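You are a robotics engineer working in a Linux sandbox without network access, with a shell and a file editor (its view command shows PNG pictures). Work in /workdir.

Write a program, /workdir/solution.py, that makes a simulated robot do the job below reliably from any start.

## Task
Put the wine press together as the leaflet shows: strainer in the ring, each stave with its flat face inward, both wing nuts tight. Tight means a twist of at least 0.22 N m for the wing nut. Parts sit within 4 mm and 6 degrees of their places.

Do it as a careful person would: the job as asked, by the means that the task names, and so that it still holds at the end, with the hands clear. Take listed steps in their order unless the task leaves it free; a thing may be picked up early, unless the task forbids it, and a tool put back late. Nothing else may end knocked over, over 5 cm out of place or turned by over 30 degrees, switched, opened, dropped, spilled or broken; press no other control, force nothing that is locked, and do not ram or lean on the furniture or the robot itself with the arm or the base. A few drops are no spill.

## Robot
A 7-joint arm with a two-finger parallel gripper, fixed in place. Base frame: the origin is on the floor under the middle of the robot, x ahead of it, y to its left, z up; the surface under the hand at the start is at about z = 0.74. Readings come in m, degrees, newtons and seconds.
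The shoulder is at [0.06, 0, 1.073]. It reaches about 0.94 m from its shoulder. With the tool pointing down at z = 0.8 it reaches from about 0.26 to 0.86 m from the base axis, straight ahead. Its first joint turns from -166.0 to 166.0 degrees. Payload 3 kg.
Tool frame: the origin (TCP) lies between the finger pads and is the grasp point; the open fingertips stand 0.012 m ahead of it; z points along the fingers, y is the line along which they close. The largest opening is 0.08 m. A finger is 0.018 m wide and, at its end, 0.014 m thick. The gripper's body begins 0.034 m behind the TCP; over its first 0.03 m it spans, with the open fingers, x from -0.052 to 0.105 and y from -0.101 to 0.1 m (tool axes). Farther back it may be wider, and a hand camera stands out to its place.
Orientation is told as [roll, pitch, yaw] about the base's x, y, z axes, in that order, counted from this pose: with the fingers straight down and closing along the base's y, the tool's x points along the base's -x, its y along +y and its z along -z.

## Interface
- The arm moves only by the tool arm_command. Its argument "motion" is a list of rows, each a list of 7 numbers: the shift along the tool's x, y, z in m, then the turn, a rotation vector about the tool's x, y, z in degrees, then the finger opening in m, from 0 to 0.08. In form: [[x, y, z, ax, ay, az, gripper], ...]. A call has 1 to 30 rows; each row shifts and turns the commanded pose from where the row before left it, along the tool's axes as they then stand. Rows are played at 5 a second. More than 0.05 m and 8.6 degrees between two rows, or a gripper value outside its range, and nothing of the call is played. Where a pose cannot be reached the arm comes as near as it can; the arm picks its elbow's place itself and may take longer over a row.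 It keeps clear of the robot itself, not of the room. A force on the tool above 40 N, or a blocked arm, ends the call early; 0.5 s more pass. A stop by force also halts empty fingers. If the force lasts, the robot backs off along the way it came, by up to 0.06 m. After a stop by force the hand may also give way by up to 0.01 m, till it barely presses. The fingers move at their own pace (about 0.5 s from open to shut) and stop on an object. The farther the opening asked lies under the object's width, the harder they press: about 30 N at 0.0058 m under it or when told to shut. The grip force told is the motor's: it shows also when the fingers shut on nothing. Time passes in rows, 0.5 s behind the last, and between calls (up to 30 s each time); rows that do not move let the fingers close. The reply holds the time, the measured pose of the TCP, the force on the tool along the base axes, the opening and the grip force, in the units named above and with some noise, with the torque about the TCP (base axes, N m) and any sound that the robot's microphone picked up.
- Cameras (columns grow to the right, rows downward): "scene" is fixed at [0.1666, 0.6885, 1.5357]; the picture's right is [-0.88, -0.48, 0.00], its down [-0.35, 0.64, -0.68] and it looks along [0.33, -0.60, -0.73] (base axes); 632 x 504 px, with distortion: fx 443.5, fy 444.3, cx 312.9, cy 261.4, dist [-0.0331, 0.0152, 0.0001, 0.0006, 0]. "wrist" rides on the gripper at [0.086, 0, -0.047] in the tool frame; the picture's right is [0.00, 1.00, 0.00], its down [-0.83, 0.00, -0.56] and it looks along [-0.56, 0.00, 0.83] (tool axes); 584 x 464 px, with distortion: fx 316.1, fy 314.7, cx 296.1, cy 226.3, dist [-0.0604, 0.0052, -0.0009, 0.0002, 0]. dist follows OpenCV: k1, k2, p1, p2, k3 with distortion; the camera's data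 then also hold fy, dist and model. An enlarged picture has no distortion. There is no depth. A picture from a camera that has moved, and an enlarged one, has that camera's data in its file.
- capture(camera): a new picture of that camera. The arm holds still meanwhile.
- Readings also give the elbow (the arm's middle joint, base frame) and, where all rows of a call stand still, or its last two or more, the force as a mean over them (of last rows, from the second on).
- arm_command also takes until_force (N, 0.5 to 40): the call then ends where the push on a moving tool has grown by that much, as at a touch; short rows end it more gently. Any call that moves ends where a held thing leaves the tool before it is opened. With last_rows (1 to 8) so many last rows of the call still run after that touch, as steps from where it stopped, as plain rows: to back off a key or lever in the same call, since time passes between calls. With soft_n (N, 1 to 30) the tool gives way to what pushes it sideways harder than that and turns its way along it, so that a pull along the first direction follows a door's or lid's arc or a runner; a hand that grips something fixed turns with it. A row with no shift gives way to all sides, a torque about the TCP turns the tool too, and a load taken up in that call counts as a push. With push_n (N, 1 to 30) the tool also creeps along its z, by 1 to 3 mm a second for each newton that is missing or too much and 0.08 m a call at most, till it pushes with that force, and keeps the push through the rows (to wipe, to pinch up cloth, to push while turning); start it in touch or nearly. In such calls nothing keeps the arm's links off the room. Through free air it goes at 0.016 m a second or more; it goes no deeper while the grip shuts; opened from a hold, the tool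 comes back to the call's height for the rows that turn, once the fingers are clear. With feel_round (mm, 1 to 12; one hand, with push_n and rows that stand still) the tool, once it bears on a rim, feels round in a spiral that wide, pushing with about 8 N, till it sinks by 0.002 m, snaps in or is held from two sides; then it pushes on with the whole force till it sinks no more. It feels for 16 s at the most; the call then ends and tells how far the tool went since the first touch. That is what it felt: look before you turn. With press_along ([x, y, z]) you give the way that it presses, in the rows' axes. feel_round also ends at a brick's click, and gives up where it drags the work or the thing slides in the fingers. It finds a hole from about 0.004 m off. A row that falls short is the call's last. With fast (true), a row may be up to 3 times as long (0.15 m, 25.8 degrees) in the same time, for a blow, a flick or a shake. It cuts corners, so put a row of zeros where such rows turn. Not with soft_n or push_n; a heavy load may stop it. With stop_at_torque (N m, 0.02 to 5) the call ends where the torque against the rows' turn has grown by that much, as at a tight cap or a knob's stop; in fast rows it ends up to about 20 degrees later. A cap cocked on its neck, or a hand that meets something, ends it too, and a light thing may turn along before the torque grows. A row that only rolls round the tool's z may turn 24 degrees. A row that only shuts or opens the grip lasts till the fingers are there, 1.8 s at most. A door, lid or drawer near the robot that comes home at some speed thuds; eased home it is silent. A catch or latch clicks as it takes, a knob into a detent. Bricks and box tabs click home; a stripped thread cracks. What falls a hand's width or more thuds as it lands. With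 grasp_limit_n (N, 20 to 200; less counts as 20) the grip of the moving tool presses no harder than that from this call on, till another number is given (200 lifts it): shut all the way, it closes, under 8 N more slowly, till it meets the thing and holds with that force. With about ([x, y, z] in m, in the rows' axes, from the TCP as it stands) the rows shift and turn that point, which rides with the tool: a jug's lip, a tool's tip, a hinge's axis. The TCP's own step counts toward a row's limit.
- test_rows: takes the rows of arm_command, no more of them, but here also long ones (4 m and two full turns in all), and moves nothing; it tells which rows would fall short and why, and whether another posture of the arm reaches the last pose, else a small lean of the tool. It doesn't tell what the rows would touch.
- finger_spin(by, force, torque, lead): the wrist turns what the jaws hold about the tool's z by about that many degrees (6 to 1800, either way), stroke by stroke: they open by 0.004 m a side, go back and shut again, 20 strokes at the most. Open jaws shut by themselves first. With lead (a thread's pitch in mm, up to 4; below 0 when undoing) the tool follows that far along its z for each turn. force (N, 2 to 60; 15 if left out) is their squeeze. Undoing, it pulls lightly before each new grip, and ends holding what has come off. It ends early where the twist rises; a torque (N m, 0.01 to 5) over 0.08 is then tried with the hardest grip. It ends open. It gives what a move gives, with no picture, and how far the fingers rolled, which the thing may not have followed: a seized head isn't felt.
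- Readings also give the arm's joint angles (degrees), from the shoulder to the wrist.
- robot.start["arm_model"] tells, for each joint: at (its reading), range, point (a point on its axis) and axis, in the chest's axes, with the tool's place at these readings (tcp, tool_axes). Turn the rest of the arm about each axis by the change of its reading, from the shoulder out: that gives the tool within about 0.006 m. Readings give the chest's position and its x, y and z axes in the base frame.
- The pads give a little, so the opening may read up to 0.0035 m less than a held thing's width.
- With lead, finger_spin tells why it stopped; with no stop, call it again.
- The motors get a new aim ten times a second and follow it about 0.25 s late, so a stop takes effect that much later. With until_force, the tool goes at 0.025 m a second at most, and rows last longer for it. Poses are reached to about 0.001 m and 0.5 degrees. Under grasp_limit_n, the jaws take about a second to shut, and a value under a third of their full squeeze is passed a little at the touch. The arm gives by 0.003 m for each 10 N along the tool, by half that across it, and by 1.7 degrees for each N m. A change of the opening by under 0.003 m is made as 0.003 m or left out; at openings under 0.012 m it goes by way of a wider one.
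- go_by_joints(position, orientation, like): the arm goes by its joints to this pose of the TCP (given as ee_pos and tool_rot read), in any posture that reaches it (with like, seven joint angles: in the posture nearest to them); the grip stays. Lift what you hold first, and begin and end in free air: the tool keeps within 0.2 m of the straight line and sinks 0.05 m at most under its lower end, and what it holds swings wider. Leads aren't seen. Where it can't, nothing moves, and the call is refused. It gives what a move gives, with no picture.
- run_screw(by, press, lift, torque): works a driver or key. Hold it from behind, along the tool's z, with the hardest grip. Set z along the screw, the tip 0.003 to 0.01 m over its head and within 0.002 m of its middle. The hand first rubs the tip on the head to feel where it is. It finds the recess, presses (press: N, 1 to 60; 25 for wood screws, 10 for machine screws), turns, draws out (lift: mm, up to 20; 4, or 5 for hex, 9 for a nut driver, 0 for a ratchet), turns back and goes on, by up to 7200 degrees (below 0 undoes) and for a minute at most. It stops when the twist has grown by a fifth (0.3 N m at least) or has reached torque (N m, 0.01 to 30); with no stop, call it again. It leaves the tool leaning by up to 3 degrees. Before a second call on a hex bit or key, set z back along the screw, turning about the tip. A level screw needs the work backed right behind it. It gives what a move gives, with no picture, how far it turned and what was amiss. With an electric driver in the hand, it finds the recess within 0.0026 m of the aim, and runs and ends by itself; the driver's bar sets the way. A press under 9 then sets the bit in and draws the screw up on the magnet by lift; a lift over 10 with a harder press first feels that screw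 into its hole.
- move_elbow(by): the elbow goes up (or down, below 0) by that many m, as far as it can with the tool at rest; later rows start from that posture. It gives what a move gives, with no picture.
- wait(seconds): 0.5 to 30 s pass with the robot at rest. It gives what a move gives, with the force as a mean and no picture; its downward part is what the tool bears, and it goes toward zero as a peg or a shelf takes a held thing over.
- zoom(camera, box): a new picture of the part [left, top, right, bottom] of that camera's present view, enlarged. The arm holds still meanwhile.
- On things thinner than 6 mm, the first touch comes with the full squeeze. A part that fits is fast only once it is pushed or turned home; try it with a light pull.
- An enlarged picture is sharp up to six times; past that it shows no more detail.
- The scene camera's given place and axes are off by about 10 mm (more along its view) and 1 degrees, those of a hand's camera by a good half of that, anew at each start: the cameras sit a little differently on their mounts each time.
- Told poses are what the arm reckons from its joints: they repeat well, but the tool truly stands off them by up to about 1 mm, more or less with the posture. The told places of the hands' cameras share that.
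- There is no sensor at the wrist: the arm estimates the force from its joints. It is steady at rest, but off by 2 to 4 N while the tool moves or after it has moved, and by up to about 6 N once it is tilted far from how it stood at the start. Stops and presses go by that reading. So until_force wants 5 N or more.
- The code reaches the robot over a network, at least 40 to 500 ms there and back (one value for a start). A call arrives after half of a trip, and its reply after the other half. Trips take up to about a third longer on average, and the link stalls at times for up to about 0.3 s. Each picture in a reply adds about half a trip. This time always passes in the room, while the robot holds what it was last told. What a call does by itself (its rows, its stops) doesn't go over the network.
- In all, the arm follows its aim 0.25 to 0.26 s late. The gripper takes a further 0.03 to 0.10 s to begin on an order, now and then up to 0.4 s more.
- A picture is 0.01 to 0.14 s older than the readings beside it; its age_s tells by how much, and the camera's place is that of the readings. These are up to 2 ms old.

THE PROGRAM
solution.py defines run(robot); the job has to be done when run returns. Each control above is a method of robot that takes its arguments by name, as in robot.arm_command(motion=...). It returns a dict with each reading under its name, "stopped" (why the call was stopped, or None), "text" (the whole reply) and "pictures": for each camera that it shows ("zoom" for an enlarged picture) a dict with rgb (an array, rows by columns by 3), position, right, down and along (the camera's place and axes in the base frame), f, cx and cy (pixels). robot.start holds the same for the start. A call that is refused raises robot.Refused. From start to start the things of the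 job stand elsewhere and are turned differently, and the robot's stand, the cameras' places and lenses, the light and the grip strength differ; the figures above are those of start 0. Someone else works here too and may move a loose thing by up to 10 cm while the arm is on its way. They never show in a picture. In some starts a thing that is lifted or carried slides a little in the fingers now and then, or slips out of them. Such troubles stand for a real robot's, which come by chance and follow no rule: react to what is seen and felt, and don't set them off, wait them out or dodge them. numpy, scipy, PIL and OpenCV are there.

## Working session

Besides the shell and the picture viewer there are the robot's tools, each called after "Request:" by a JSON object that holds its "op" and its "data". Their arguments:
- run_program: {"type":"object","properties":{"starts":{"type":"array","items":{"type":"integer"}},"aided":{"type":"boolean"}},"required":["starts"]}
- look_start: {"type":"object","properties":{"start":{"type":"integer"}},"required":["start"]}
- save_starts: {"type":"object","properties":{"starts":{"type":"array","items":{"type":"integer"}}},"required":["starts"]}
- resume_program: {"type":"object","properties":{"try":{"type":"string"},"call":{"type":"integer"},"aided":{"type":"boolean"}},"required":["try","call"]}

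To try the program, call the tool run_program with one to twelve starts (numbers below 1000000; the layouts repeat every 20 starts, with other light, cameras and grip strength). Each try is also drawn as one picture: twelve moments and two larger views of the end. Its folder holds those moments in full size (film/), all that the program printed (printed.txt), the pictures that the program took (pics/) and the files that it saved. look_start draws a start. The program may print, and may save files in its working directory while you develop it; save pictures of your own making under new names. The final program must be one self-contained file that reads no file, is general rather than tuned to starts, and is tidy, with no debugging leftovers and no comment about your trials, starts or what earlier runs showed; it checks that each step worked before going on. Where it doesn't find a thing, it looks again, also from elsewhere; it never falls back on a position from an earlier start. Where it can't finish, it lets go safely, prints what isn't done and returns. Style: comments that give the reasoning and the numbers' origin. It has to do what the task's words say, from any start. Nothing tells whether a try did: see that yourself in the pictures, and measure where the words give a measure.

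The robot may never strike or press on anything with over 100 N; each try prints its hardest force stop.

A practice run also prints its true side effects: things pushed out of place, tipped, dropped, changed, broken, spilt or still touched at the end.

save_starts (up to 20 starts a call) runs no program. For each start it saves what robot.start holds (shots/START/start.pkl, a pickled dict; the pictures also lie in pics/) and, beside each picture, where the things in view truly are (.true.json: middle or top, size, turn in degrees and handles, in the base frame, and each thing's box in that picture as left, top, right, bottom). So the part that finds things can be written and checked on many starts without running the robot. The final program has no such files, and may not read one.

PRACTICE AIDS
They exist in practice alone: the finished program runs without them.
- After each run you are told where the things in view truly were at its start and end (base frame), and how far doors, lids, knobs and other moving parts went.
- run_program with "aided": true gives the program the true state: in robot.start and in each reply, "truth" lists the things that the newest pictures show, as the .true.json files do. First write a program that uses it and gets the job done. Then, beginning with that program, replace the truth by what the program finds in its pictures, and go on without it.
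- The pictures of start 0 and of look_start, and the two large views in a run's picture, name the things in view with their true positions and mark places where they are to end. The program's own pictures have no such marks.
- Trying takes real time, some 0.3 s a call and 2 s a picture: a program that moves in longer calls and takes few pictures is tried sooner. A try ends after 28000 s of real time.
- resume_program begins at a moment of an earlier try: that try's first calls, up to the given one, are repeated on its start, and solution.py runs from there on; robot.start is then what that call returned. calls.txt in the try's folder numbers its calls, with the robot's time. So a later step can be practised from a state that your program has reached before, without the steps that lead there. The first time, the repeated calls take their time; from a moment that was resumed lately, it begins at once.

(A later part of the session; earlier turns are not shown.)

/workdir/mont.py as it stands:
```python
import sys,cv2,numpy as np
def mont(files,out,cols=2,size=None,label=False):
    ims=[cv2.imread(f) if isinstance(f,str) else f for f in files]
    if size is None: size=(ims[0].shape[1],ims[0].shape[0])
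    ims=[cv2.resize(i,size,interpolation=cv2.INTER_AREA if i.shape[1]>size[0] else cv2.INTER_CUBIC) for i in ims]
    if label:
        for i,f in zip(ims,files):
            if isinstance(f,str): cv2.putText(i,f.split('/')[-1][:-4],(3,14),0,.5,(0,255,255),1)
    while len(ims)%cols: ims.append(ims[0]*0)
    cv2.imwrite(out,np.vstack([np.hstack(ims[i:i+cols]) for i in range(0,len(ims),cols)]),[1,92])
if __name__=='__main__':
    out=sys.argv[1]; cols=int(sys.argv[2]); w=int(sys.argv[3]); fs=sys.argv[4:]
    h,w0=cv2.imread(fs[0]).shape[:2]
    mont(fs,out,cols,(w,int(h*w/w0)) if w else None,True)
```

```bash
cd /workdir/runs; cut -c1-190 018_start2/log.txt | head -24;  cut -c1-190 018_start11/log.txt | grep -v choose | head -24; echo; awk '/===== hoop/,/===== wing nut 2/' 018_start0/log.txt | cut -c1-170 | grep -v 'review\|choose' | head -70
```

```text
   0.0 ===== finding the parts
   0.0   choose 0.6s cost 0 open 0.080 [[0.54, -56.1, 28.22, 18.96]]
   4.8 survey  9s 
   4.8   choose 2.5s cost 0 open 0.080 [[0.54, -56.1, 28.22, 18.96]]
  12.4 !! find the ring is nowhere to be seen
  12.4 !! calibrate the ring is nowhere to be seen
  15.3 recover  1s 
  15.3   choose 0.2s cost 0 open 0.080 [[0.54, -56.1, 28.22, 18.96]]
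  17.9 !! find the ring is nowhere to be seen
  17.9 !! calibrate the ring is nowhere to be seen
  20.8 recover  1s 
  20.8   choose 0.4s cost 0 open 0.080 [[0.54, -56.1, 28.22, 18.96]]
  23.3 !! find the ring is nowhere to be seen
  23.3 !! calibrate the ring is nowhere to be seen
  26.5 recover  2s 
  26.5   choose 0.4s cost 0 open 0.080 [[0.54, -56.1, 28.22, 18.96]]
  29.0 !! find the ring is nowhere to be seen
  29.0 !! calibrate the ring is nowhere to be seen
  32.0 recover  1s 
   0.0 ===== finding the parts
   4.7 survey  9s 
  23.1 !! find the ring is nowhere to be seen
  23.1 !! calibrate the ring is nowhere to be seen
  25.4 recover  1s 
  37.2 !! find the ring is nowhere to be seen
  37.2 !! calibrate the ring is nowhere to be seen
  39.6 recover  1s 
  51.4 !! find the ring is nowhere to be seen
  51.4 !! calibrate the ring is nowhere to be seen
  53.8 recover  1s 
  65.8 !! find the ring is nowhere to be seen
  65.8 !! calibrate the ring is nowhere to be seen
  68.1 recover  1s 

 697.2 ===== hoop
 703.2   fit 155_hoop pic 114  0.69 [-2.8 -0.1 -0.1][0. 0. 0.] [[0.3883 0.3664 0.7401] yaw 0.0 lean 0.0]
 707.5   feel False left [0.3 0.  0.1] | p [0.3244 0.3834 0.79  ] pol [20.  0.  0.] F [-0.3, 0.8, 1.9] T [0.09, -0.02, -0.08] w 0.0195 
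 709.6   feel False left [-0.3 -0.3  0.2] | p [0.325  0.3837 0.7599] pol [20.  0.  0.] F [-0.4, 1.1, 2.6] T [-0.03, -0.11, -0.02] w 0.0195 
 711.9   grip 0.0 | p [0.3249 0.3836 0.7599] pol [20.  0.  0.] F [-0.3, 1.4, 2.5] T [-0.09, -0.11, 0.01] w 0.0045 
 713.4 take hoop 13s 
 719.0   fit 156_hoop pic 115 HELD 0.71 [-0.5  0.4 -6. ][ 0.7  1.6 -0. ] [[ 0.4998 -0.036   0.9475] yaw -40.4 lean 1.4]
 719.0   fit 157_pan pic 116  0.9 [ 0.6 -0.7 -0. ][-0.   0.   1.5] [[ 0.5004 -0.038   0.7397] yaw 20.8 lean 0.0]
 719.0   fit 158_crossbar pic 116  0.88 [-1.  1.  0.][ 0.   0.  -1.3] [[0.573  0.2955 0.7403] yaw 99.8 lean 0.0]
 719.0   fit 159_ring pic 117  0.98 [-0.6 -0.4 -0. ][ 0.   0.  -0.3] [[ 0.4994 -0.0373  0.7855] yaw -40.9 lean 0.1]
 719.0 bring  11s 
 725.1   feel False left [ 0.2 -0.1 -0.7] | p [0.4624 0.0173 0.9135] pol [32. -2. -0.] F [0.7, 1.8, 0.9] T [-0.11, 0.03, -0.11] w 0.0038 
 725.1 set_in  18s 
 727.4   grip 0.011 | p [0.4624 0.0173 0.9136] pol [32. -2. -0.] F [0.6, 1.8, 2.0] T [-0.16, 0.0, -0.12] w 0.0109 
 729.0 let_go  4s 
 731.3   fit 160_hoop pic 118  0.67 [-0.6  0.  -2.7][-0.1  0.2  0. ] [[ 0.4989 -0.0373  0.8771] yaw -40.9 lean 0.3]
 731.3   fit 161_hoop pic 118  0.72 [-0.6  0.  -7.7][ 0.2 -0.1  0. ] [[ 0.4989 -0.0373  0.8781] yaw -40.9 lean 0.1]
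 731.3 inspect hoop 2s (array([-0.0006,  0.0001, -0.0017]), np.float64(0.21954461416055362))
 731.3 ===== crossbar
 736.2   fit 162_crossbar pic 119  0.88 [-1.3  1.5  0.1][ 0.   0.  -1.2] [[0.5728 0.2959 0.7403] yaw 99.9 lean 0.0]
 736.2   fit 163_crossbar pic 120  0.88 [-1.5  1.6  0. ][ 0.   0.  -1.3] [[0.5726 0.2961 0.7403] yaw 99.9 lean 0.0]
 739.8   feel False left [-0.6  0.2 -0. ] | p [0.5732 0.2959 0.8883] pol [70. -0. -0.] F [0.3, 1.9, 2.7] T [-0.21, -0.03, -0.12] w 0.04 
 742.3   feel False left [ 0.   0.4 -0.2] | p [0.5726 0.2957 0.8585] pol [70.  1.  0.] F [-0.1, 1.8, 1.2] T [-0.06, -0.05, -0.07] w 0.04 
 744.6   grip 0.0 | p [0.5727 0.2957 0.8586] pol [70.  0.  0.] F [-0.8, 1.3, 1.6] T [-0.07, -0.12, -0.05] w 0.0198 
 746.1 take crossbar 12s 
 752.0   fit 164_crossbar pic 121 HELD 0.83 [-0.6  0.2 -0.4][0.2 0.  0. ] [[ 0.4982 -0.0377  0.9507] yaw 19.0 lean 0.3]
 752.0   fit 165_pan pic 122  0.97 [ 1.2 -0.3 -0. ][ 0.  -0.  -0.2] [[ 0.5005 -0.038   0.7397] yaw 18.7 lean 0.0]
 752.0   fit 166_pan pic 123  0.98 [ 1.2 -0.  -0. ][ 0.  -0.  -0.2] [[ 0.5004 -0.0377  0.7397] yaw 18.7 lean 0.0]
 752.0 bring  9s 
 758.7   feel True left [ -0.3  -0.3 -26.3] | p [ 0.5009 -0.0374  1.0227] pol [23.  0. -0.] F [0.2, 0.8, -3.5] T [-0.05, 0.05, 0.01] w 0.0198 stopped in row 3: the force 
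 760.9   fit 167_crossbar pic 124 HELD 0.86 [-0.5  0.1  0.4][0.2 0.3 0. ] [[ 0.5007 -0.0375  0.9084] yaw 18.5 lean 0.1]
 760.9   fit 168_pan pic 125  0.96 [ 0.1 -0.1  0. ][ 0. -0. -0.] [[ 0.5005 -0.0377  0.7398] yaw 18.7 lean 0.0]
 765.2   feel True left [  0.    0.4 -26.3] | p [ 0.5004 -0.0381  1.0224] pol [24.  0. -1.] F [-0.2, 0.9, -2.4] T [-0.06, 0.22, -0.21] w 0.0198 stopped in row 3: the forc
 767.3   fit 169_crossbar pic 126 HELD 0.85 [ 0.2  0.4 -0.2][ 0.1 -0.2 -0. ] [[ 0.5004 -0.0379  0.9086] yaw 19.0 lean 0.1]
 767.3   fit 170_pan pic 127  0.96 [-0.  0.  0.][-0.  0.  0.] [[ 0.5005 -0.0377  0.7398] yaw 18.7 lean 0.0]
 771.8   feel True left [  0.2  -0.1 -26. ] | p [ 0.5015 -0.0377  1.0224] pol [23.  0. -0.] F [-0.2, 2.2, -3.2] T [-0.16, -0.08, -0.14] w 0.0198 stopped in row 2: the for
 773.8   fit 171_crossbar pic 128 HELD 0.83 [-0.1 -0.4  0.1][-0.   0.1 -0. ] [[ 0.5012 -0.0378  0.909 ] yaw 18.5 lean 0.1]
 773.8   fit 172_pan pic 129  0.92 [ 0.1 -0.2  0.1][ 0. -0. -0.] [[ 0.5006 -0.0379  0.7399] yaw 18.7 lean 0.0]
 778.2   feel True left [ -0.2  -0.1 -25.7] | p [ 0.4995 -0.0376  1.022 ] pol [24. -0. -1.] F [0.1, 1.5, -3.7] T [-0.15, 0.05, -0.06] w 0.0198 stopped in row 3: the force
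 780.3   fit 173_crossbar pic 130 HELD 0.87 [-0.2 -0.1  0.1][ 0. -0. -0.] [[ 0.4997 -0.0382  0.9085] yaw 18.9 lean 0.2]
 780.3   fit 174_pan pic 131  1.0 [-0.   0.1  0. ][-0.  0.  0.] [[ 0.5005 -0.0378  0.7399] yaw 18.7 lean 0.0]
 784.8   feel True left [  0.4   0.2 -26.2] | p [ 0.5009 -0.0365  1.0224] pol [24. -0. -1.] F [0.0, 1.9, -2.9] T [-0.15, 0.04, -0.07] w 0.0198 stopped in row 3: the force
 786.8   fit 175_crossbar pic 132 HELD 0.87 [-0.   0.2  0.4][-0.   0.1  0.1] [[ 0.5018 -0.0364  0.9089] yaw 18.5 lean 0.4]
 786.8   fit 176_pan pic 133  0.98 [0.  0.2 0. ][ 0. -0. -0.] [[ 0.5005 -0.0376  0.7399] yaw 18.7 lean 0.0]
 791.1   feel True left [ -0.   -0.2 -26.3] | p [ 0.5001 -0.0383  1.0221] pol [23.  0. -0.] F [-1.2, 0.0, -4.2] T [0.09, -0.17, -0.2] w 0.0198 stopped in row 2: the force
 793.2   fit 177_crossbar pic 134 HELD 0.86 [ 0.3  0.2 -0.2][-0.  -0.1 -0.1] [[ 0.4997 -0.0379  0.9086] yaw 18.4 lean 0.3]
 793.2   fit 178_pan pic 135  1.0 [ 0.  -0.1  0.1][ 0. -0. -0.] [[ 0.5006 -0.0377  0.74  ] yaw 18.7 lean 0.0]
 797.6   feel True left [ -0.1   0.  -25.8] | p [ 0.5001 -0.0367  1.0219] pol [24.  0. -1.] F [-0.4, 0.9, -2.2] T [-0.04, -0.17, -0.11] w 0.0198 stopped in row 3: the for
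 799.7   fit 179_crossbar pic 136 HELD 0.83 [-0.6 -0.3  0.1][-0.   0.3  0.1] [[ 0.5001 -0.0369  0.9092] yaw 18.9 lean 0.1]
 799.7   fit 180_pan pic 137  0.98 [0.1 0.1 0.1][ 0. -0. -0.] [[ 0.5007 -0.0376  0.7401] yaw 18.7 lean 0.0]
 804.0   feel True left [ -0.1   0.3 -26.1] | p [ 0.5014 -0.0389  1.0221] pol [24.  0. -1.] F [0.0, 0.8, -2.2] T [-0.04, -0.08, -0.1] w 0.0198 stopped in row 3: the force
 806.1   fit 181_crossbar pic 138 HELD 0.86 [-0.1  0.   0.1][-0.   0.1  0. ] [[ 0.5012 -0.039   0.9083] yaw 18.5 lean 0.1]
 806.1   fit 182_pan pic 139  0.98 [ 0.  -0.1 -0. ][ 0. -0. -0.] [[ 0.5007 -0.0377  0.74  ] yaw 18.7 lean 0.0]
 810.5   feel True left [  0.4   0.2 -26.2] | p [ 0.5027 -0.0379  1.0221] pol [23.  0. -1.] F [0.7, 1.4, -3.5] T [-0.11, 0.16, -0.05] w 0.0198 stopped in row 3: the force
 812.6   fit 183_crossbar pic 140 HELD 0.86 [-0.1  0.   0.3][ 0.  -0.2 -0. ] [[ 0.5026 -0.0376  0.9094] yaw 18.5 lean 0.0]
 812.6   fit 184_pan pic 141  0.98 [-0.1  0.1 -0. ][-0.  0.  0.] [[ 0.5006 -0.0376  0.74  ] yaw 18.7 lean 0.0]
 817.0   feel True left [ -0.2  -0.2 -26.4] | p [ 0.4988 -0.0373  1.022 ] pol [24.  0. -1.] F [-0.4, 0.8, -4.3] T [-0.04, -0.07, -0.2] w 0.0198 stopped in row 2: the forc
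 819.0   fit 185_crossbar pic 142 HELD 0.85 [ 0.5  0.  -0.2][-0. -0. -0.] [[ 0.4988 -0.0373  0.9085] yaw 19.0 lean 0.0]
 819.0   fit 186_pan pic 143  0.96 [-0.  -0.2  0. ][-0.  0.  0.] [[ 0.5006 -0.0378  0.7401] yaw 18.7 lean 0.0]
 823.4   feel True left [ -0.    0.1 -26. ] | p [ 0.5018 -0.0357  1.0219] pol [23.  0. -1.] F [-0.1, 1.2, -1.8] T [-0.09, 0.23, -0.18] w 0.0198 stopped in row 2: the forc
 825.5   fit 187_crossbar pic 144 HELD 0.84 [-0.2 -0.  -0.2][-0.   0.1 -0. ] [[ 0.5015 -0.036   0.9089] yaw 18.4 lean 0.1]
 825.5   fit 188_pan pic 145  0.96 [0.1 0.2 0. ][ 0. -0. -0.] [[ 0.5006 -0.0376  0.7401] yaw 18.7 lean 0.0]
 829.8   feel True left [  0.   -0.1 -25.8] | p [ 0.4995 -0.0396  1.0219] pol [24.  0. -1.] F [-1.5, 1.3, -2.6] T [-0.03, -0.14, -0.12] w 0.0198 stopped in row 2: the for
 831.8   fit 189_crossbar pic 146 HELD 0.85 [-0.1 -0.2  0.3][ 0.  -0.   0.1] [[ 0.4994 -0.0398  0.9086] yaw 19.0 lean 0.1]
 831.8   fit 190_pan pic 147  1.0 [-0.1 -0.1  0. ][-0.  0.  0.] [[ 0.5006 -0.0377  0.7401] yaw 18.7 lean 0.0]
 836.3   feel True left [ -0.5  -0.5 -24.3] | p [ 0.5001 -0.0349  1.0201] pol [23.  0. -1.] F [0.7, 1.3, -4.2] T [-0.18, 0.06, -0.23] w 0.0198 stopped in row 3: the force
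 838.3   fit 191_crossbar pic 148 HELD 0.82 [-2.1 -0.7 -0.1][0.1 0.9 0.1] [[ 0.4972 -0.0364  0.907 ] yaw 18.6 lean 0.9]
 838.3   fit 192_pan pic 149  0.98 [-0.2  0.  -0. ][-0.  0.  0.] [[ 0.5004 -0.0377  0.7401] yaw 18.7 lean 0.0]
 842.9   feel True left [  0.7   0.8 -24.8] | p [ 0.5014 -0.0401  1.0208] pol [24.  1. -2.] F [-0.1, 0.4, -3.5] T [-0.06, 0.15, -0.15] w 0.0198 stopped in row 3: the forc
 845.0   fit 193_crossbar pic 150 HELD 0.8 [0.8 0.4 0.3][-0.1 -0.4  0.3] [[ 0.5031 -0.0389  0.9079] yaw 19.2 lean 0.8]
```

```bash
cd /workdir/runs && grep -n '=====\|!!' 018_start0/log.txt | cut -c1-140 | head -40; awk '/===== stave 1$/,/===== hoop/' 018_start0/log.txt | grep -c 'feel True'; awk '/===== stave 4$/,/===== stave 5/' 018_start0/log.txt | cut -c1-170
```

```text
1:   0.0 ===== finding the parts
54:  87.8 ===== ring
76: 123.9 ===== strainer
87: 142.5 !! bring the arm did not get to its aim (stopped in row 2: the held thing left the tool; the commanded pose is now the measured on
88: 142.5 !! set_in the arm did not get to its aim (stopped in row 2: the held thing left the tool; the commanded pose is now the measured o
115: 188.5 ===== stave 1
137: 223.9 ===== stave 2
159: 264.4 ===== stave 3
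183: 304.4 ===== stave 4
208: 353.3 ===== stave 5
231: 392.2 ===== stave 6
254: 430.7 ===== stave 7
277: 469.2 ===== stave 8
300: 510.9 ===== stave 9
329: 558.2 ===== stave 10
352: 593.4 ===== stave 11
374: 634.3 ===== stave 12
405: 697.2 ===== hoop
427: 731.3 ===== crossbar
484: 845.0 !! set_in the crossbar does not go in
534: 945.0 !! set_in the crossbar does not go in
584:1043.7 !! set_in the crossbar does not go in
628:1128.0 !! inspect the crossbar is not to be seen in its place
630:1131.0 ===== wing nut 1
666:1196.1 !! find the arm did not get to its aim (stopped in row 9: the force on the tool passed its limit at 55 N (the readings are from a
667:1196.1 !! review the arm did not get to its aim (stopped in row 9: the force on the tool passed its limit at 55 N (the readings are from
668:1196.1 !! take the arm did not get to its aim (stopped in row 9: the force on the tool passed its limit at 55 N (the readings are from a
690:1240.9 !! find the arm did not get to its aim (out of reach)
691:1240.9 !! review the arm did not get to its aim (out of reach)
692:1240.9 !! take the arm did not get to its aim (out of reach)
697:1245.5 !! find the arm did not get to its aim (stopped in row 5: the force on the tool passed its limit at 46 N (the readings are from a
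702:1249.6 !! find the arm did not get to its aim (stopped in row 3: the force on the tool passed its limit at 63 N (the readings are from a
704:1252.2 ===== wing nut 2
707:1253.7 !! find the arm did not get to its aim (stopped in row 3: the force on the tool passed its limit at 43 N (the readings are from a
711:1257.7 !! find the arm did not get to its aim (stopped in row 3: the force on the tool passed its limit at 90 N (the readings are from a
715:1261.7 !! find the arm did not get to its aim (stopped in row 3: the force on the tool passed its limit at 108 N (the readings are from 
719:1265.7 !! find the arm did not get to its aim (stopped in row 3: the force on the tool passed its limit at 102 N (the readings are from 
7
 304.4 ===== stave 4
 304.4   choose 0.5s cost 0 open 0.018 [[0.64, -26.88, -0.0, -0.0], [0.48, 140.01, 0.03, 0.1]]
 310.2 review  1s True
 310.2   fit 074_stave pic 48  0.96 [ 0.7 -0.7 -0.5][0.5 0.  0.1] [[ 0.5141 -0.4555  0.7457] yaw -161.9 lean 0.5]
 313.9   feel False left [-0.5 -0.6  0. ] | p [ 0.5142 -0.4538  0.8796] pol [-27.  -0.  -0.] F [0.5, 1.2, 1.7] T [-0.09, -0.06, 0.09] w 0.0192 
 315.9   feel False left [-0.3  0.3  0.1] | p [ 0.5141 -0.4549  0.8495] pol [-27.  -0.  -0.] F [-0.3, 0.9, 2.5] T [-0.1, -0.08, -0.11] w 0.0192 
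 318.2   grip 0.0 | p [ 0.5142 -0.4548  0.8497] pol [-27.  -0.  -0.] F [-0.3, 1.0, 2.7] T [-0.09, -0.1, -0.1] w 0.0093 
 319.7 take stave 13s 
 319.7   choose 0.4s cost 0 open 0.015 [[0.48, 140.24, 0.25, -0.13]]
 329.5   fit 075_stave pic 49 HELD 0.81 [-0.   0.2 -0.2][-0.9 -0.1 -0.5] [[0.5372 0.0077 0.95  ] yaw 50.1 lean 0.7]
 329.5   fit 076_pan pic 50  0.9 [-0.2  0.2  0.1][-0.   0.   0.2] [[ 0.5005 -0.0377  0.7398] yaw 20.9 lean 0.0]
 329.5   fit 077_crossbar pic 50  0.87 [-0.6  1.3  0.1][ 0.   0.  -1.2] [[0.5734 0.2957 0.7404] yaw 99.9 lean 0.0]
 329.5 review  1s True
 329.5   fit 078_ring pic 51  1.0 [-0.3  0.3  0.2][-0.  -0.   0.2] [[ 0.5005 -0.0372  0.7856] yaw -38.9 lean 0.1]
 329.5 bring  15s 
 339.7   feel True left [ -1.4   0.4 -16.9] | p [0.5391 0.0057 0.9087] pol [141.   1.   1.] F [0.2, 0.7, 1.6] T [0.02, 0.02, -0.13] w 0.0093 stopped in row 2: the force o
 341.8   fit 079_stave pic 52 HELD 0.82 [-0.8 -0.1  0.3][ 0.8  0.3 -0. ] [[0.5367 0.0068 0.8094] yaw 51.1 lean 0.9]
 341.8   fit 080_ring pic 53  1.0 [ 0.  -0.1 -0.2][-0. -0.  0.] [[ 0.5005 -0.0372  0.7855] yaw -38.9 lean 0.1]
 347.1   feel False left [ 0.2 -0.2 -1.5] | p [0.5369 0.0068 0.8929] pol [141.   1.  -0.] F [-0.4, 1.1, 5.1] T [-0.13, 0.03, -0.12] w 0.0093 
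 347.1 set_in  38s 
 349.4   grip 0.016 | p [0.5368 0.0067 0.8914] pol [141.   1.  -0.] F [-0.1, 1.2, 1.7] T [-0.14, -0.06, -0.19] w 0.0163 
 351.0 let_go  5s 
 353.3   fit 081_stave pic 54  0.85 [-0.3  0.   0. ][0.3 0.1 0.4] [[0.536  0.0071 0.7895] yaw 51.5 lean 0.4]
 353.3   fit 082_stave pic 54  0.88 [ 0.3 -0.6 -5.4][0.1 0.2 0.3] [[0.5366 0.0065 0.79  ] yaw 51.4 lean 0.3]
 353.3 inspect stave 2s (array([ 0.0005, -0.0006,  0.0006]), np.float64(0.35432394964916836))
 353.3 ===== stave 5
```

```bash
cd /workdir/runs && sed -n '620,704p' 018_start0/log.txt | cut -c1-200 | grep -v 'fit 3.*nut' | head -70; python3 ../mont.py ../v/a.jpg 3 600 018_start2/pics/00[4-9]_wrist.png 018_start11/pics/00[4-9]_wrist.png 018_start0/film/1[01]* 018_start0/156_hoop.jpg 018_start0/161_hoop.jpg
```

```text
1116.0   fit 278_crossbar pic 235 HELD 0.83 [-0.5 -0.4 -0.3][-0.   0.2  0. ] [[ 0.4986 -0.038   0.9083] yaw 18.8 lean 0.1]
1116.0   fit 279_pan pic 236  0.93 [-0.1 -0.2  0. ][-0.  0.  0.] [[ 0.5004 -0.0374  0.74  ] yaw 18.7 lean 0.0]
1121.9   feel True left [ -0.3  -0.5 -21.4] | p [ 0.5033 -0.0347  1.0164] pol [22.  1. -3.] F [2.6, 2.9, -3.4] T [0.07, -0.04, 0.01] w 0.0198 stopped in row 3: the force on the tool changed by
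1121.9 set_in  130s 
1124.5   grip 0.027 | p [ 0.5025 -0.0351  1.0163] pol [22.  1. -3.] F [0.2, 1.3, 3.6] T [0.0, 0.05, -0.01] w 0.0269 
1125.8 let_go  11s 
1128.0   fit 280_crossbar pic 237  0.37 [-0.4  0.2 -2.4][-0.2  0.3 -0.4] [[ 0.5    -0.0372  0.8776] yaw 18.3 lean 0.4]
1128.0   fit 281_crossbar pic 237  0.33 [-2.4 -2.1 -0.2][-1.3  1.8 -0.9] [[ 0.498  -0.0396  0.8858] yaw 17.8 lean 2.2]
1128.0 !! inspect the crossbar is not to be seen in its place
1131.0 recover  2s 
1131.0 ===== wing nut 1
1131.0   choose 0.2s cost 0 open 0.027 [[0.32, 26.21, -15.02, 30.5]]
1134.4   fit 282_wingnut pic 238  0.94 [0.6 0.3 0.5][ 0.1 -1.5  1.5] [[ 0.3087 -0.1028  0.7503] yaw 15.0 lean 90.2]
1134.4   fit 283_wingnut pic 238  0.27 [8.7 4.3 0. ][ 0.   0.  -3.2] [[ 0.3118 -0.1118  0.7403] yaw -130.4 lean 0.0]
1134.4   fit 284_wingnut pic 238  0.16 [4.9 2.8 0. ][ 0.  0. -1.] [[ 0.3296 -0.1105  0.7402] yaw 151.2 lean 0.0]
1134.4   fit 285_wingnut pic 238  0.13 [2.5 5.3 0.2][ 0.7 -5.7  0.4] [[ 0.289  -0.1196  0.75  ] yaw 164.8 lean 90.7]
1134.4   fit 286_wingnut pic 238  0.15 [ 9.5 -1.3 -0.1][-0.4  7.  -0.8] [[ 0.3494 -0.1175  0.7497] yaw -146.6 lean 89.7]
1134.4 find wing nut 3s 
1134.4   choose 5.3s cost 14 open 0.058 [[0.28, -48.5, 23.61, 18.82], [0.28, 114.92, 29.02, 13.48]]
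1142.9   fit 287_pan pic 239  0.91 [-0.3  0.  -0.1][-0.   0.   2.2] [[ 0.5001 -0.0374  0.7399] yaw 20.9 lean 0.0]
1142.9 review  1s True
1142.9   fit 288_wingnut pic 240  0.85 [-0.2  0.2 -1. ][-0.4  0.2  1.3] [[ 0.3084 -0.1026  0.7493] yaw 15.2 lean 89.7]
1147.9   feel False left [ 0.7 -0.3 -0.6] | p [ 0.316  -0.1388  0.7838] pol [-46.  23.  19.] F [0.0, 1.3, 1.4] T [-0.17, -0.04, 0.01] w 0.0579 
1150.7   feel False left [-0.5 -0.2 -0.6] | p [ 0.3145 -0.1242  0.7578] pol [-48.  24.  18.] F [0.4, 1.3, 2.0] T [-0.29, -0.04, 0.16] w 0.0579 
1153.4   grip 0.0 | p [ 0.3145 -0.1242  0.7578] pol [-48.  24.  18.] F [0.4, 1.2, 2.0] T [-0.29, -0.03, 0.16] w 0.0451 
1155.0 take wing nut 20s 
1155.0   choose 0.5s cost 8 open 0.051 [[0.28, 114.87, 29.09, 13.32]]
1163.0   fit 289_wingnut pic 241 HELD 0.78 [-0.1 -0.   0.5][ 1.6 -0.  -1.1] [[ 0.3109 -0.1209  1.0462] yaw 178.9 lean 29.6]
1163.0 review  1s True
1163.0 bring  12s 
1171.7   feel True left [ 0.2  0.3 -1.6] | p [ 0.312  -0.1185  0.7676] pol [116.  30.  15.] F [0.4, 2.0, 1.2] T [-0.21, -0.02, -0.07] w 0.0451 stopped in row 1: the force on the tool changed by
1171.7 set_in  21s 
1174.0   grip 0.057 | p [ 0.312  -0.1185  0.7677] pol [116.  30.  15.] F [0.0, 1.9, 1.8] T [-0.21, -0.04, -0.1] w 0.057 
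1175.6 let_go  3s 
1175.6   choose 0.2s cost 0 open 0.057 [[0.28, 81.16, -33.6, 5.22]]
1181.9   fit 290_wingnut pic 243  0.76 [ 0.1 -0.  -0.2][ 0.   0.  -2.2] [[ 0.3119 -0.1238  0.7401] yaw -2.2 lean 0.0]
1181.9   fit 291_wingnut pic 243  0.31 [ 3.3 -5.4  0.5][ 2.2 15.8 -1. ] [[ 0.3004 -0.1381  0.7503] yaw 177.4 lean 92.3]
1181.9   fit 292_wingnut pic 243  0.32 [-3.5 -4.2  0.6][ 2.2 -9.9  0.6] [[ 0.3223 -0.1389  0.7505] yaw 178.5 lean 92.3]
1181.9 find wing nut 5s 
1181.9 stand_up wing nut 49s 
1181.9   choose 0.9s cost 0 open 0.058 [[0.28, 114.37, 18.22, 8.25], [0.54, 109.38, 18.87, 6.64], [0.54, 59.36, 17.21, -10.19]]
1187.6   fit 293_pan pic 244  0.82 [ 0.4 -0.2 -0.3][-0.   0.   2.4] [[ 0.5008 -0.0376  0.7397] yaw 21.1 lean 0.0]
1187.6   fit 294_crossbar pic 244  0.39 [0.4 0.3 0.3][-0.   0.  -0.5] [[ 0.5025 -0.0347  0.8997] yaw 18.2 lean 0.1]
1187.6   choose 0.4s cost 0 open 0.058 [[0.41, 146.9, -18.57, -28.48]]
1192.8   choose 0.4s cost 0 open 0.058 [[0.33, 82.43, -33.7, 4.48]]
1196.1   STOP 10 {} | p [ 0.4128 -0.0245  1.0228] pol [ 95. -30.  -5.] F [1.3, 0.8, 1.6] T [-0.18, 0.02, -0.14] w 0.057 stopped in row 9: the force on the tool passed its
1196.1 !! find the arm did not get to its aim (stopped in row 9: the force on the tool passed its limit at 55 N (the readings are from after the stop); the commanded pose is now the measured one)
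1196.1 !! review the arm did not get to its aim (stopped in row 9: the force on the tool passed its limit at 55 N (the readings are from after the stop); the commanded pose is now the measured one)
1196.1 !! take the arm did not get to its aim (stopped in row 9: the force on the tool passed its limit at 55 N (the readings are from after the stop); the commanded pose is now the measured one)
1198.6 recover  4s 
1198.6   choose 0.2s cost 0 open 0.058 [[0.31, 52.96, -27.14, 20.48]]
1202.5   fit 295_wingnut pic 246  0.79 [ 0.1 -0.2 -0.2][ 0.   0.  -1.7] [[ 0.312 -0.124  0.74 ] yaw -1.7 lean 0.0]
1202.5   fit 296_wingnut pic 246  0.26 [-6.  -6.1  0.2][-0.3 15.  -0.2] [[ 0.3191 -0.1217  0.75  ] yaw -4.3 lean 89.7]
1202.5   fit 297_wingnut pic 246  0.19 [-3.  -1.7  1.2][ 5.3 -5.3  1.1] [[ 0.2911 -0.1315  0.751 ] yaw 147.4 lean 95.3]
1202.5 find wing nut 3s 
1202.5   choose 0.9s cost 0 open 0.058 [[0.28, 114.95, 18.13, 8.44], [0.54, 109.38, 18.87, 6.64], [0.54, 59.36, 17.21, -10.19]]
1208.6   fit 298_pan pic 247  0.88 [ 0.5 -0.1 -0.3][-0.   0.   2.4] [[ 0.5009 -0.0376  0.7397] yaw 21.1 lean 0.0]
1208.6   fit 299_crossbar pic 247  0.17 [-0.2 -0.  -0. ][ 0.   0.  -1.4] [[ 0.3787 -0.077   0.7402] yaw 13.0 lean 0.0]
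1208.6   choose 0.3s cost 0 open 0.058 [[0.31, 113.08, -31.28, -13.33]]
1212.9   choose 0.5s cost 0 open 0.058 [[0.49, 115.59, -30.67, -14.68]]
1217.4   choose 0.3s cost 0 open 0.058 [[0.39, 83.52, -33.78, 3.84]]
1221.1   fit 300_crossbar pic 250  0.28 [-5.8  1.3  0.2][0.  0.  1.9] [[ 0.4242 -0.0487  0.7404] yaw 20.0 lean 0.0]
1221.1   choose 2.0s cost 0 open 0.058 [[0.61, 116.41, -30.45, -15.12]]
1225.1   choose 0.3s cost 0 open 0.058 [[0.5, 115.72, -30.63, -14.76]]
1229.4   choose 0.5s cost 0 open 0.058 [[0.42, 114.77, -30.87, -14.25]]
1234.0   fit 301_crossbar pic 253  0.15 [-5.3 -6.2 -0. ][ 0.   0.  -4.9] [[0.5114 0.0209 0.7402] yaw 157.7 lean 0.0]
1234.0   choose 0.3s cost 0 open 0.058 [[0.51, 115.74, -30.63, -14.77]]
1237.4   fit 302_crossbar pic 254  0.19 [ -5.4 -10.9   0. ][0.  0.  1.7] [[0.5593 0.0042 0.7402] yaw 149.8 lean 0.0]
1237.4   choose 0.3s cost 0 open 0.058 [[0.38, 83.48, -33.78, 3.86]]
1240.9   STOP 7 {} | p [ 0.451  -0.0427  0.98  ] pol [ 83. -34.  -2.] F [19.5, 20.0, 25.6] T [-0.53, -2.08, 1.37] w 0.0618 
```

View /workdir/v/a.jpg

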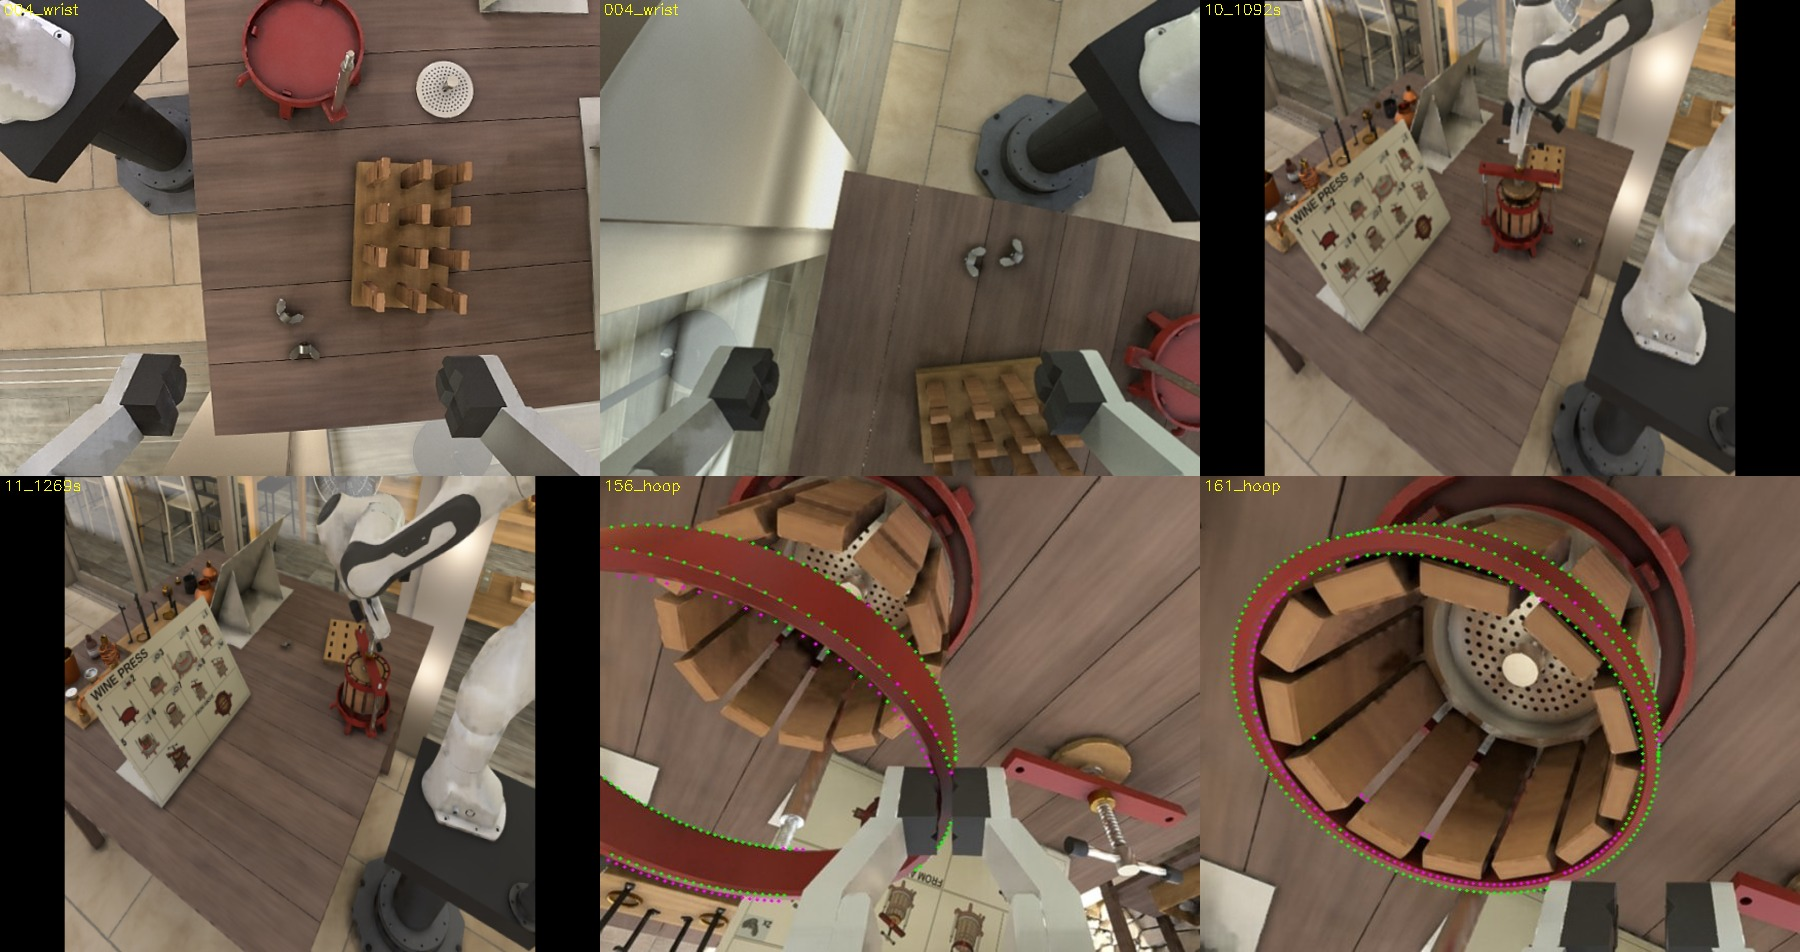

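```bash
cd /workdir/runs && awk '/===== stave 1$/,/===== hoop/' 018_start0/log.txt | grep '====\|_ring\|feel True\|HELD\|press' | cut -c1-150 | tail -42
```

```text
 341.8   fit 079_stave pic 52 HELD 0.82 [-0.8 -0.1  0.3][ 0.8  0.3 -0. ] [[0.5367 0.0068 0.8094] yaw 51.1 lean 0.9]
 341.8   fit 080_ring pic 53  1.0 [ 0.  -0.1 -0.2][-0. -0.  0.] [[ 0.5005 -0.0372  0.7855] yaw -38.9 lean 0.1]
 353.3 ===== stave 5
 375.2   fit 086_stave pic 57 HELD 0.85 [-0.5 -0.3 -0.3][ 0.2  0.2 -0.6] [[0.5095 0.0187 0.9508] yaw 80.3 lean 0.3]
 375.2   fit 088_ring pic 59  0.97 [ 0.5  0.6 -0. ][ 0.   0.  -0.1] [[ 0.501  -0.0367  0.7854] yaw -39.0 lean 0.1]
 392.2 ===== stave 6
 414.2   fit 093_stave pic 63 HELD 0.87 [-0.3  0.5 -1.9][ 0.1 -0.1  0.8] [[0.4802 0.0168 0.9495] yaw 112.0 lean 0.6]
 414.2   fit 096_ring pic 65  0.99 [-0.3 -0.2 -0.1][ 0.   0.  -0.2] [[ 0.5006 -0.0369  0.7853] yaw -39.2 lean 0.1]
 430.7 ===== stave 7
 452.7   fit 101_stave pic 69 HELD 0.88 [ 0.  -0.2 -0.8][0.1 0.3 1.1] [[ 0.4551 -0.0017  0.9526] yaw 142.2 lean 0.1]
 452.7   fit 104_ring pic 71  0.98 [-0.1 -0.3  0.2][-0.  -0.   0.2] [[ 0.5005 -0.0372  0.7856] yaw -38.9 lean 0.1]
 469.2 ===== stave 8
 490.4   fit 109_stave pic 75 HELD 0.92 [ 0.4  0.3 -2.3][-0.4 -0.1  1.8] [[ 0.4443 -0.0277  0.9482] yaw 172.8 lean 0.5]
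 490.4   fit 112_ring pic 77  0.97 [ 0.1  0.1 -0.1][-0. -0.  0.] [[ 0.5006 -0.0371  0.7855] yaw -38.9 lean 0.1]
 504.8   feel True left [-0.   0.1 -1.6] | p [ 0.4441 -0.028   0.896 ] pol [-97.  -0.   0.] F [-0.4, 2.4, 3.4] T [-0.17, -0.02, -0.16] w 0.0093 stoppe
 510.9 ===== stave 9
 530.2   fit 117_stave pic 81 HELD 0.86 [-0.2  1.3 -0.4][-0.8 -0.2  1.9] [[ 0.4468 -0.0564  0.9503] yaw -157.0 lean 1.0]
 530.2   fit 120_ring pic 83  0.98 [-0.2  0.1 -0.1][ 0.   0.  -0.7] [[ 0.5004 -0.037   0.7853] yaw -39.6 lean 0.1]
 541.1   fit 121_stave pic 84 HELD 0.86 [-0.2 -2.4  0.1][ 1.2 -0.4 -0.3] [[ 0.4471 -0.0579  0.807 ] yaw -159.7 lean 1.2]
 541.1   fit 122_ring pic 85  0.98 [-0.1 -0.1 -0.3][ 0.   0.  -0.2] [[ 0.5003 -0.0371  0.785 ] yaw -39.9 lean 0.1]
 545.7   feel True left [ 0.1 -0.4 -3.5] | p [ 0.4462 -0.0554  0.9079] pol [-64.   1.  -0.] F [-0.3, 1.4, 1.9] T [-0.08, 0.0, -0.04] w 0.0093 stopped 
 547.7   fit 123_stave pic 86 HELD 0.82 [-0.6  1.3 -0. ][-0.6 -0.1 -0.5] [[ 0.4463 -0.0555  0.8092] yaw -160.7 lean 0.5]
 547.7   fit 124_ring pic 87  0.99 [ 0.  -0.  -0.1][ 0.  0. -0.] [[ 0.5003 -0.0371  0.7849] yaw -39.9 lean 0.1]
 558.2 ===== stave 10
 578.0   fit 129_stave pic 91 HELD 0.91 [-0.4  0.7 -0.4][-0.9  0.3 -1.2] [[ 0.4642 -0.0803  0.9507] yaw -131.3 lean 1.0]
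 578.0   fit 132_ring pic 93  0.99 [0.3 0.4 0.5][ 0.  0. -0.] [[ 0.5006 -0.0367  0.7854] yaw -39.9 lean 0.1]
 593.4 ===== stave 11
 616.1   fit 137_stave pic 97 HELD 0.87 [ 0.7  0.3 -0.1][0.8 0.3 0.7] [[ 0.4915 -0.0919  0.9508] yaw -99.2 lean 0.4]
 616.1   fit 139_ring pic 99  0.95 [-0.1 -0.1  0.3][-0. -0.  0.] [[ 0.5005 -0.0369  0.7857] yaw -39.9 lean 0.1]
 634.3 ===== stave 12
 660.4   fit 144_stave pic 103 HELD 0.91 [-1.   0.2 -0.3][-0.8  0.   1.8] [[ 0.5193 -0.0901  0.9504] yaw -68.1 lean 0.9]
 660.4   fit 146_ring pic 105  0.97 [0.  0.3 0. ][ 0.  0. -0.] [[ 0.5005 -0.0365  0.7857] yaw -39.9 lean 0.1]
 670.8   feel True left [ -0.4   0.1 -15.6] | p [ 0.52   -0.0909  0.9071] pol [29.  0. -1.] F [0.2, 0.8, 2.6] T [0.08, -0.04, -0.14] w 0.0093 stopped 
 672.9   fit 147_stave pic 106 HELD 0.87 [0.1 0.1 0.5][ 0.1  0.1 -0. ] [[ 0.5196 -0.0901  0.8088] yaw -69.9 lean 0.2]
 672.9   fit 148_ring pic 107  0.99 [-0.1 -0.2 -0.3][ 0.  0. -0.] [[ 0.5005 -0.0367  0.7854] yaw -39.9 lean 0.1]
 677.6   feel True left [  0.1   0.6 -16.3] | p [ 0.5195 -0.0915  0.9069] pol [30.  0. -0.] F [0.4, 0.3, 1.8] T [0.07, 0.0, -0.09] w 0.0093 stopped in
 679.7   fit 149_stave pic 108 HELD 0.9 [-0.7  0.2 -0.1][-0.2  0.1 -0.1] [[ 0.5191 -0.0902  0.8084] yaw -69.8 lean 0.4]
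 679.7   fit 150_ring pic 109  0.98 [-0.5 -0.3  0. ][ 0.   0.  -0.7] [[ 0.5    -0.037   0.7854] yaw -40.6 lean 0.1]
 684.2   feel True left [  0.6  -0.6 -16.1] | p [ 0.5194 -0.091   0.9069] pol [29. -0. -1.] F [-2.1, 1.2, 5.3] T [-0.03, 0.08, -0.11] w 0.0093 stopped
 686.3   fit 151_stave pic 110 HELD 0.88 [-0.7  0.4  0.3][-0.2  0.3 -0.2] [[ 0.5189 -0.0904  0.8085] yaw -71.1 lean 0.5]
 686.3   fit 152_ring pic 111  1.0 [0.  0.1 0.1][-0. -0.  0.] [[ 0.5    -0.0369  0.7855] yaw -40.6 lean 0.1]
 697.2 ===== hoop
```

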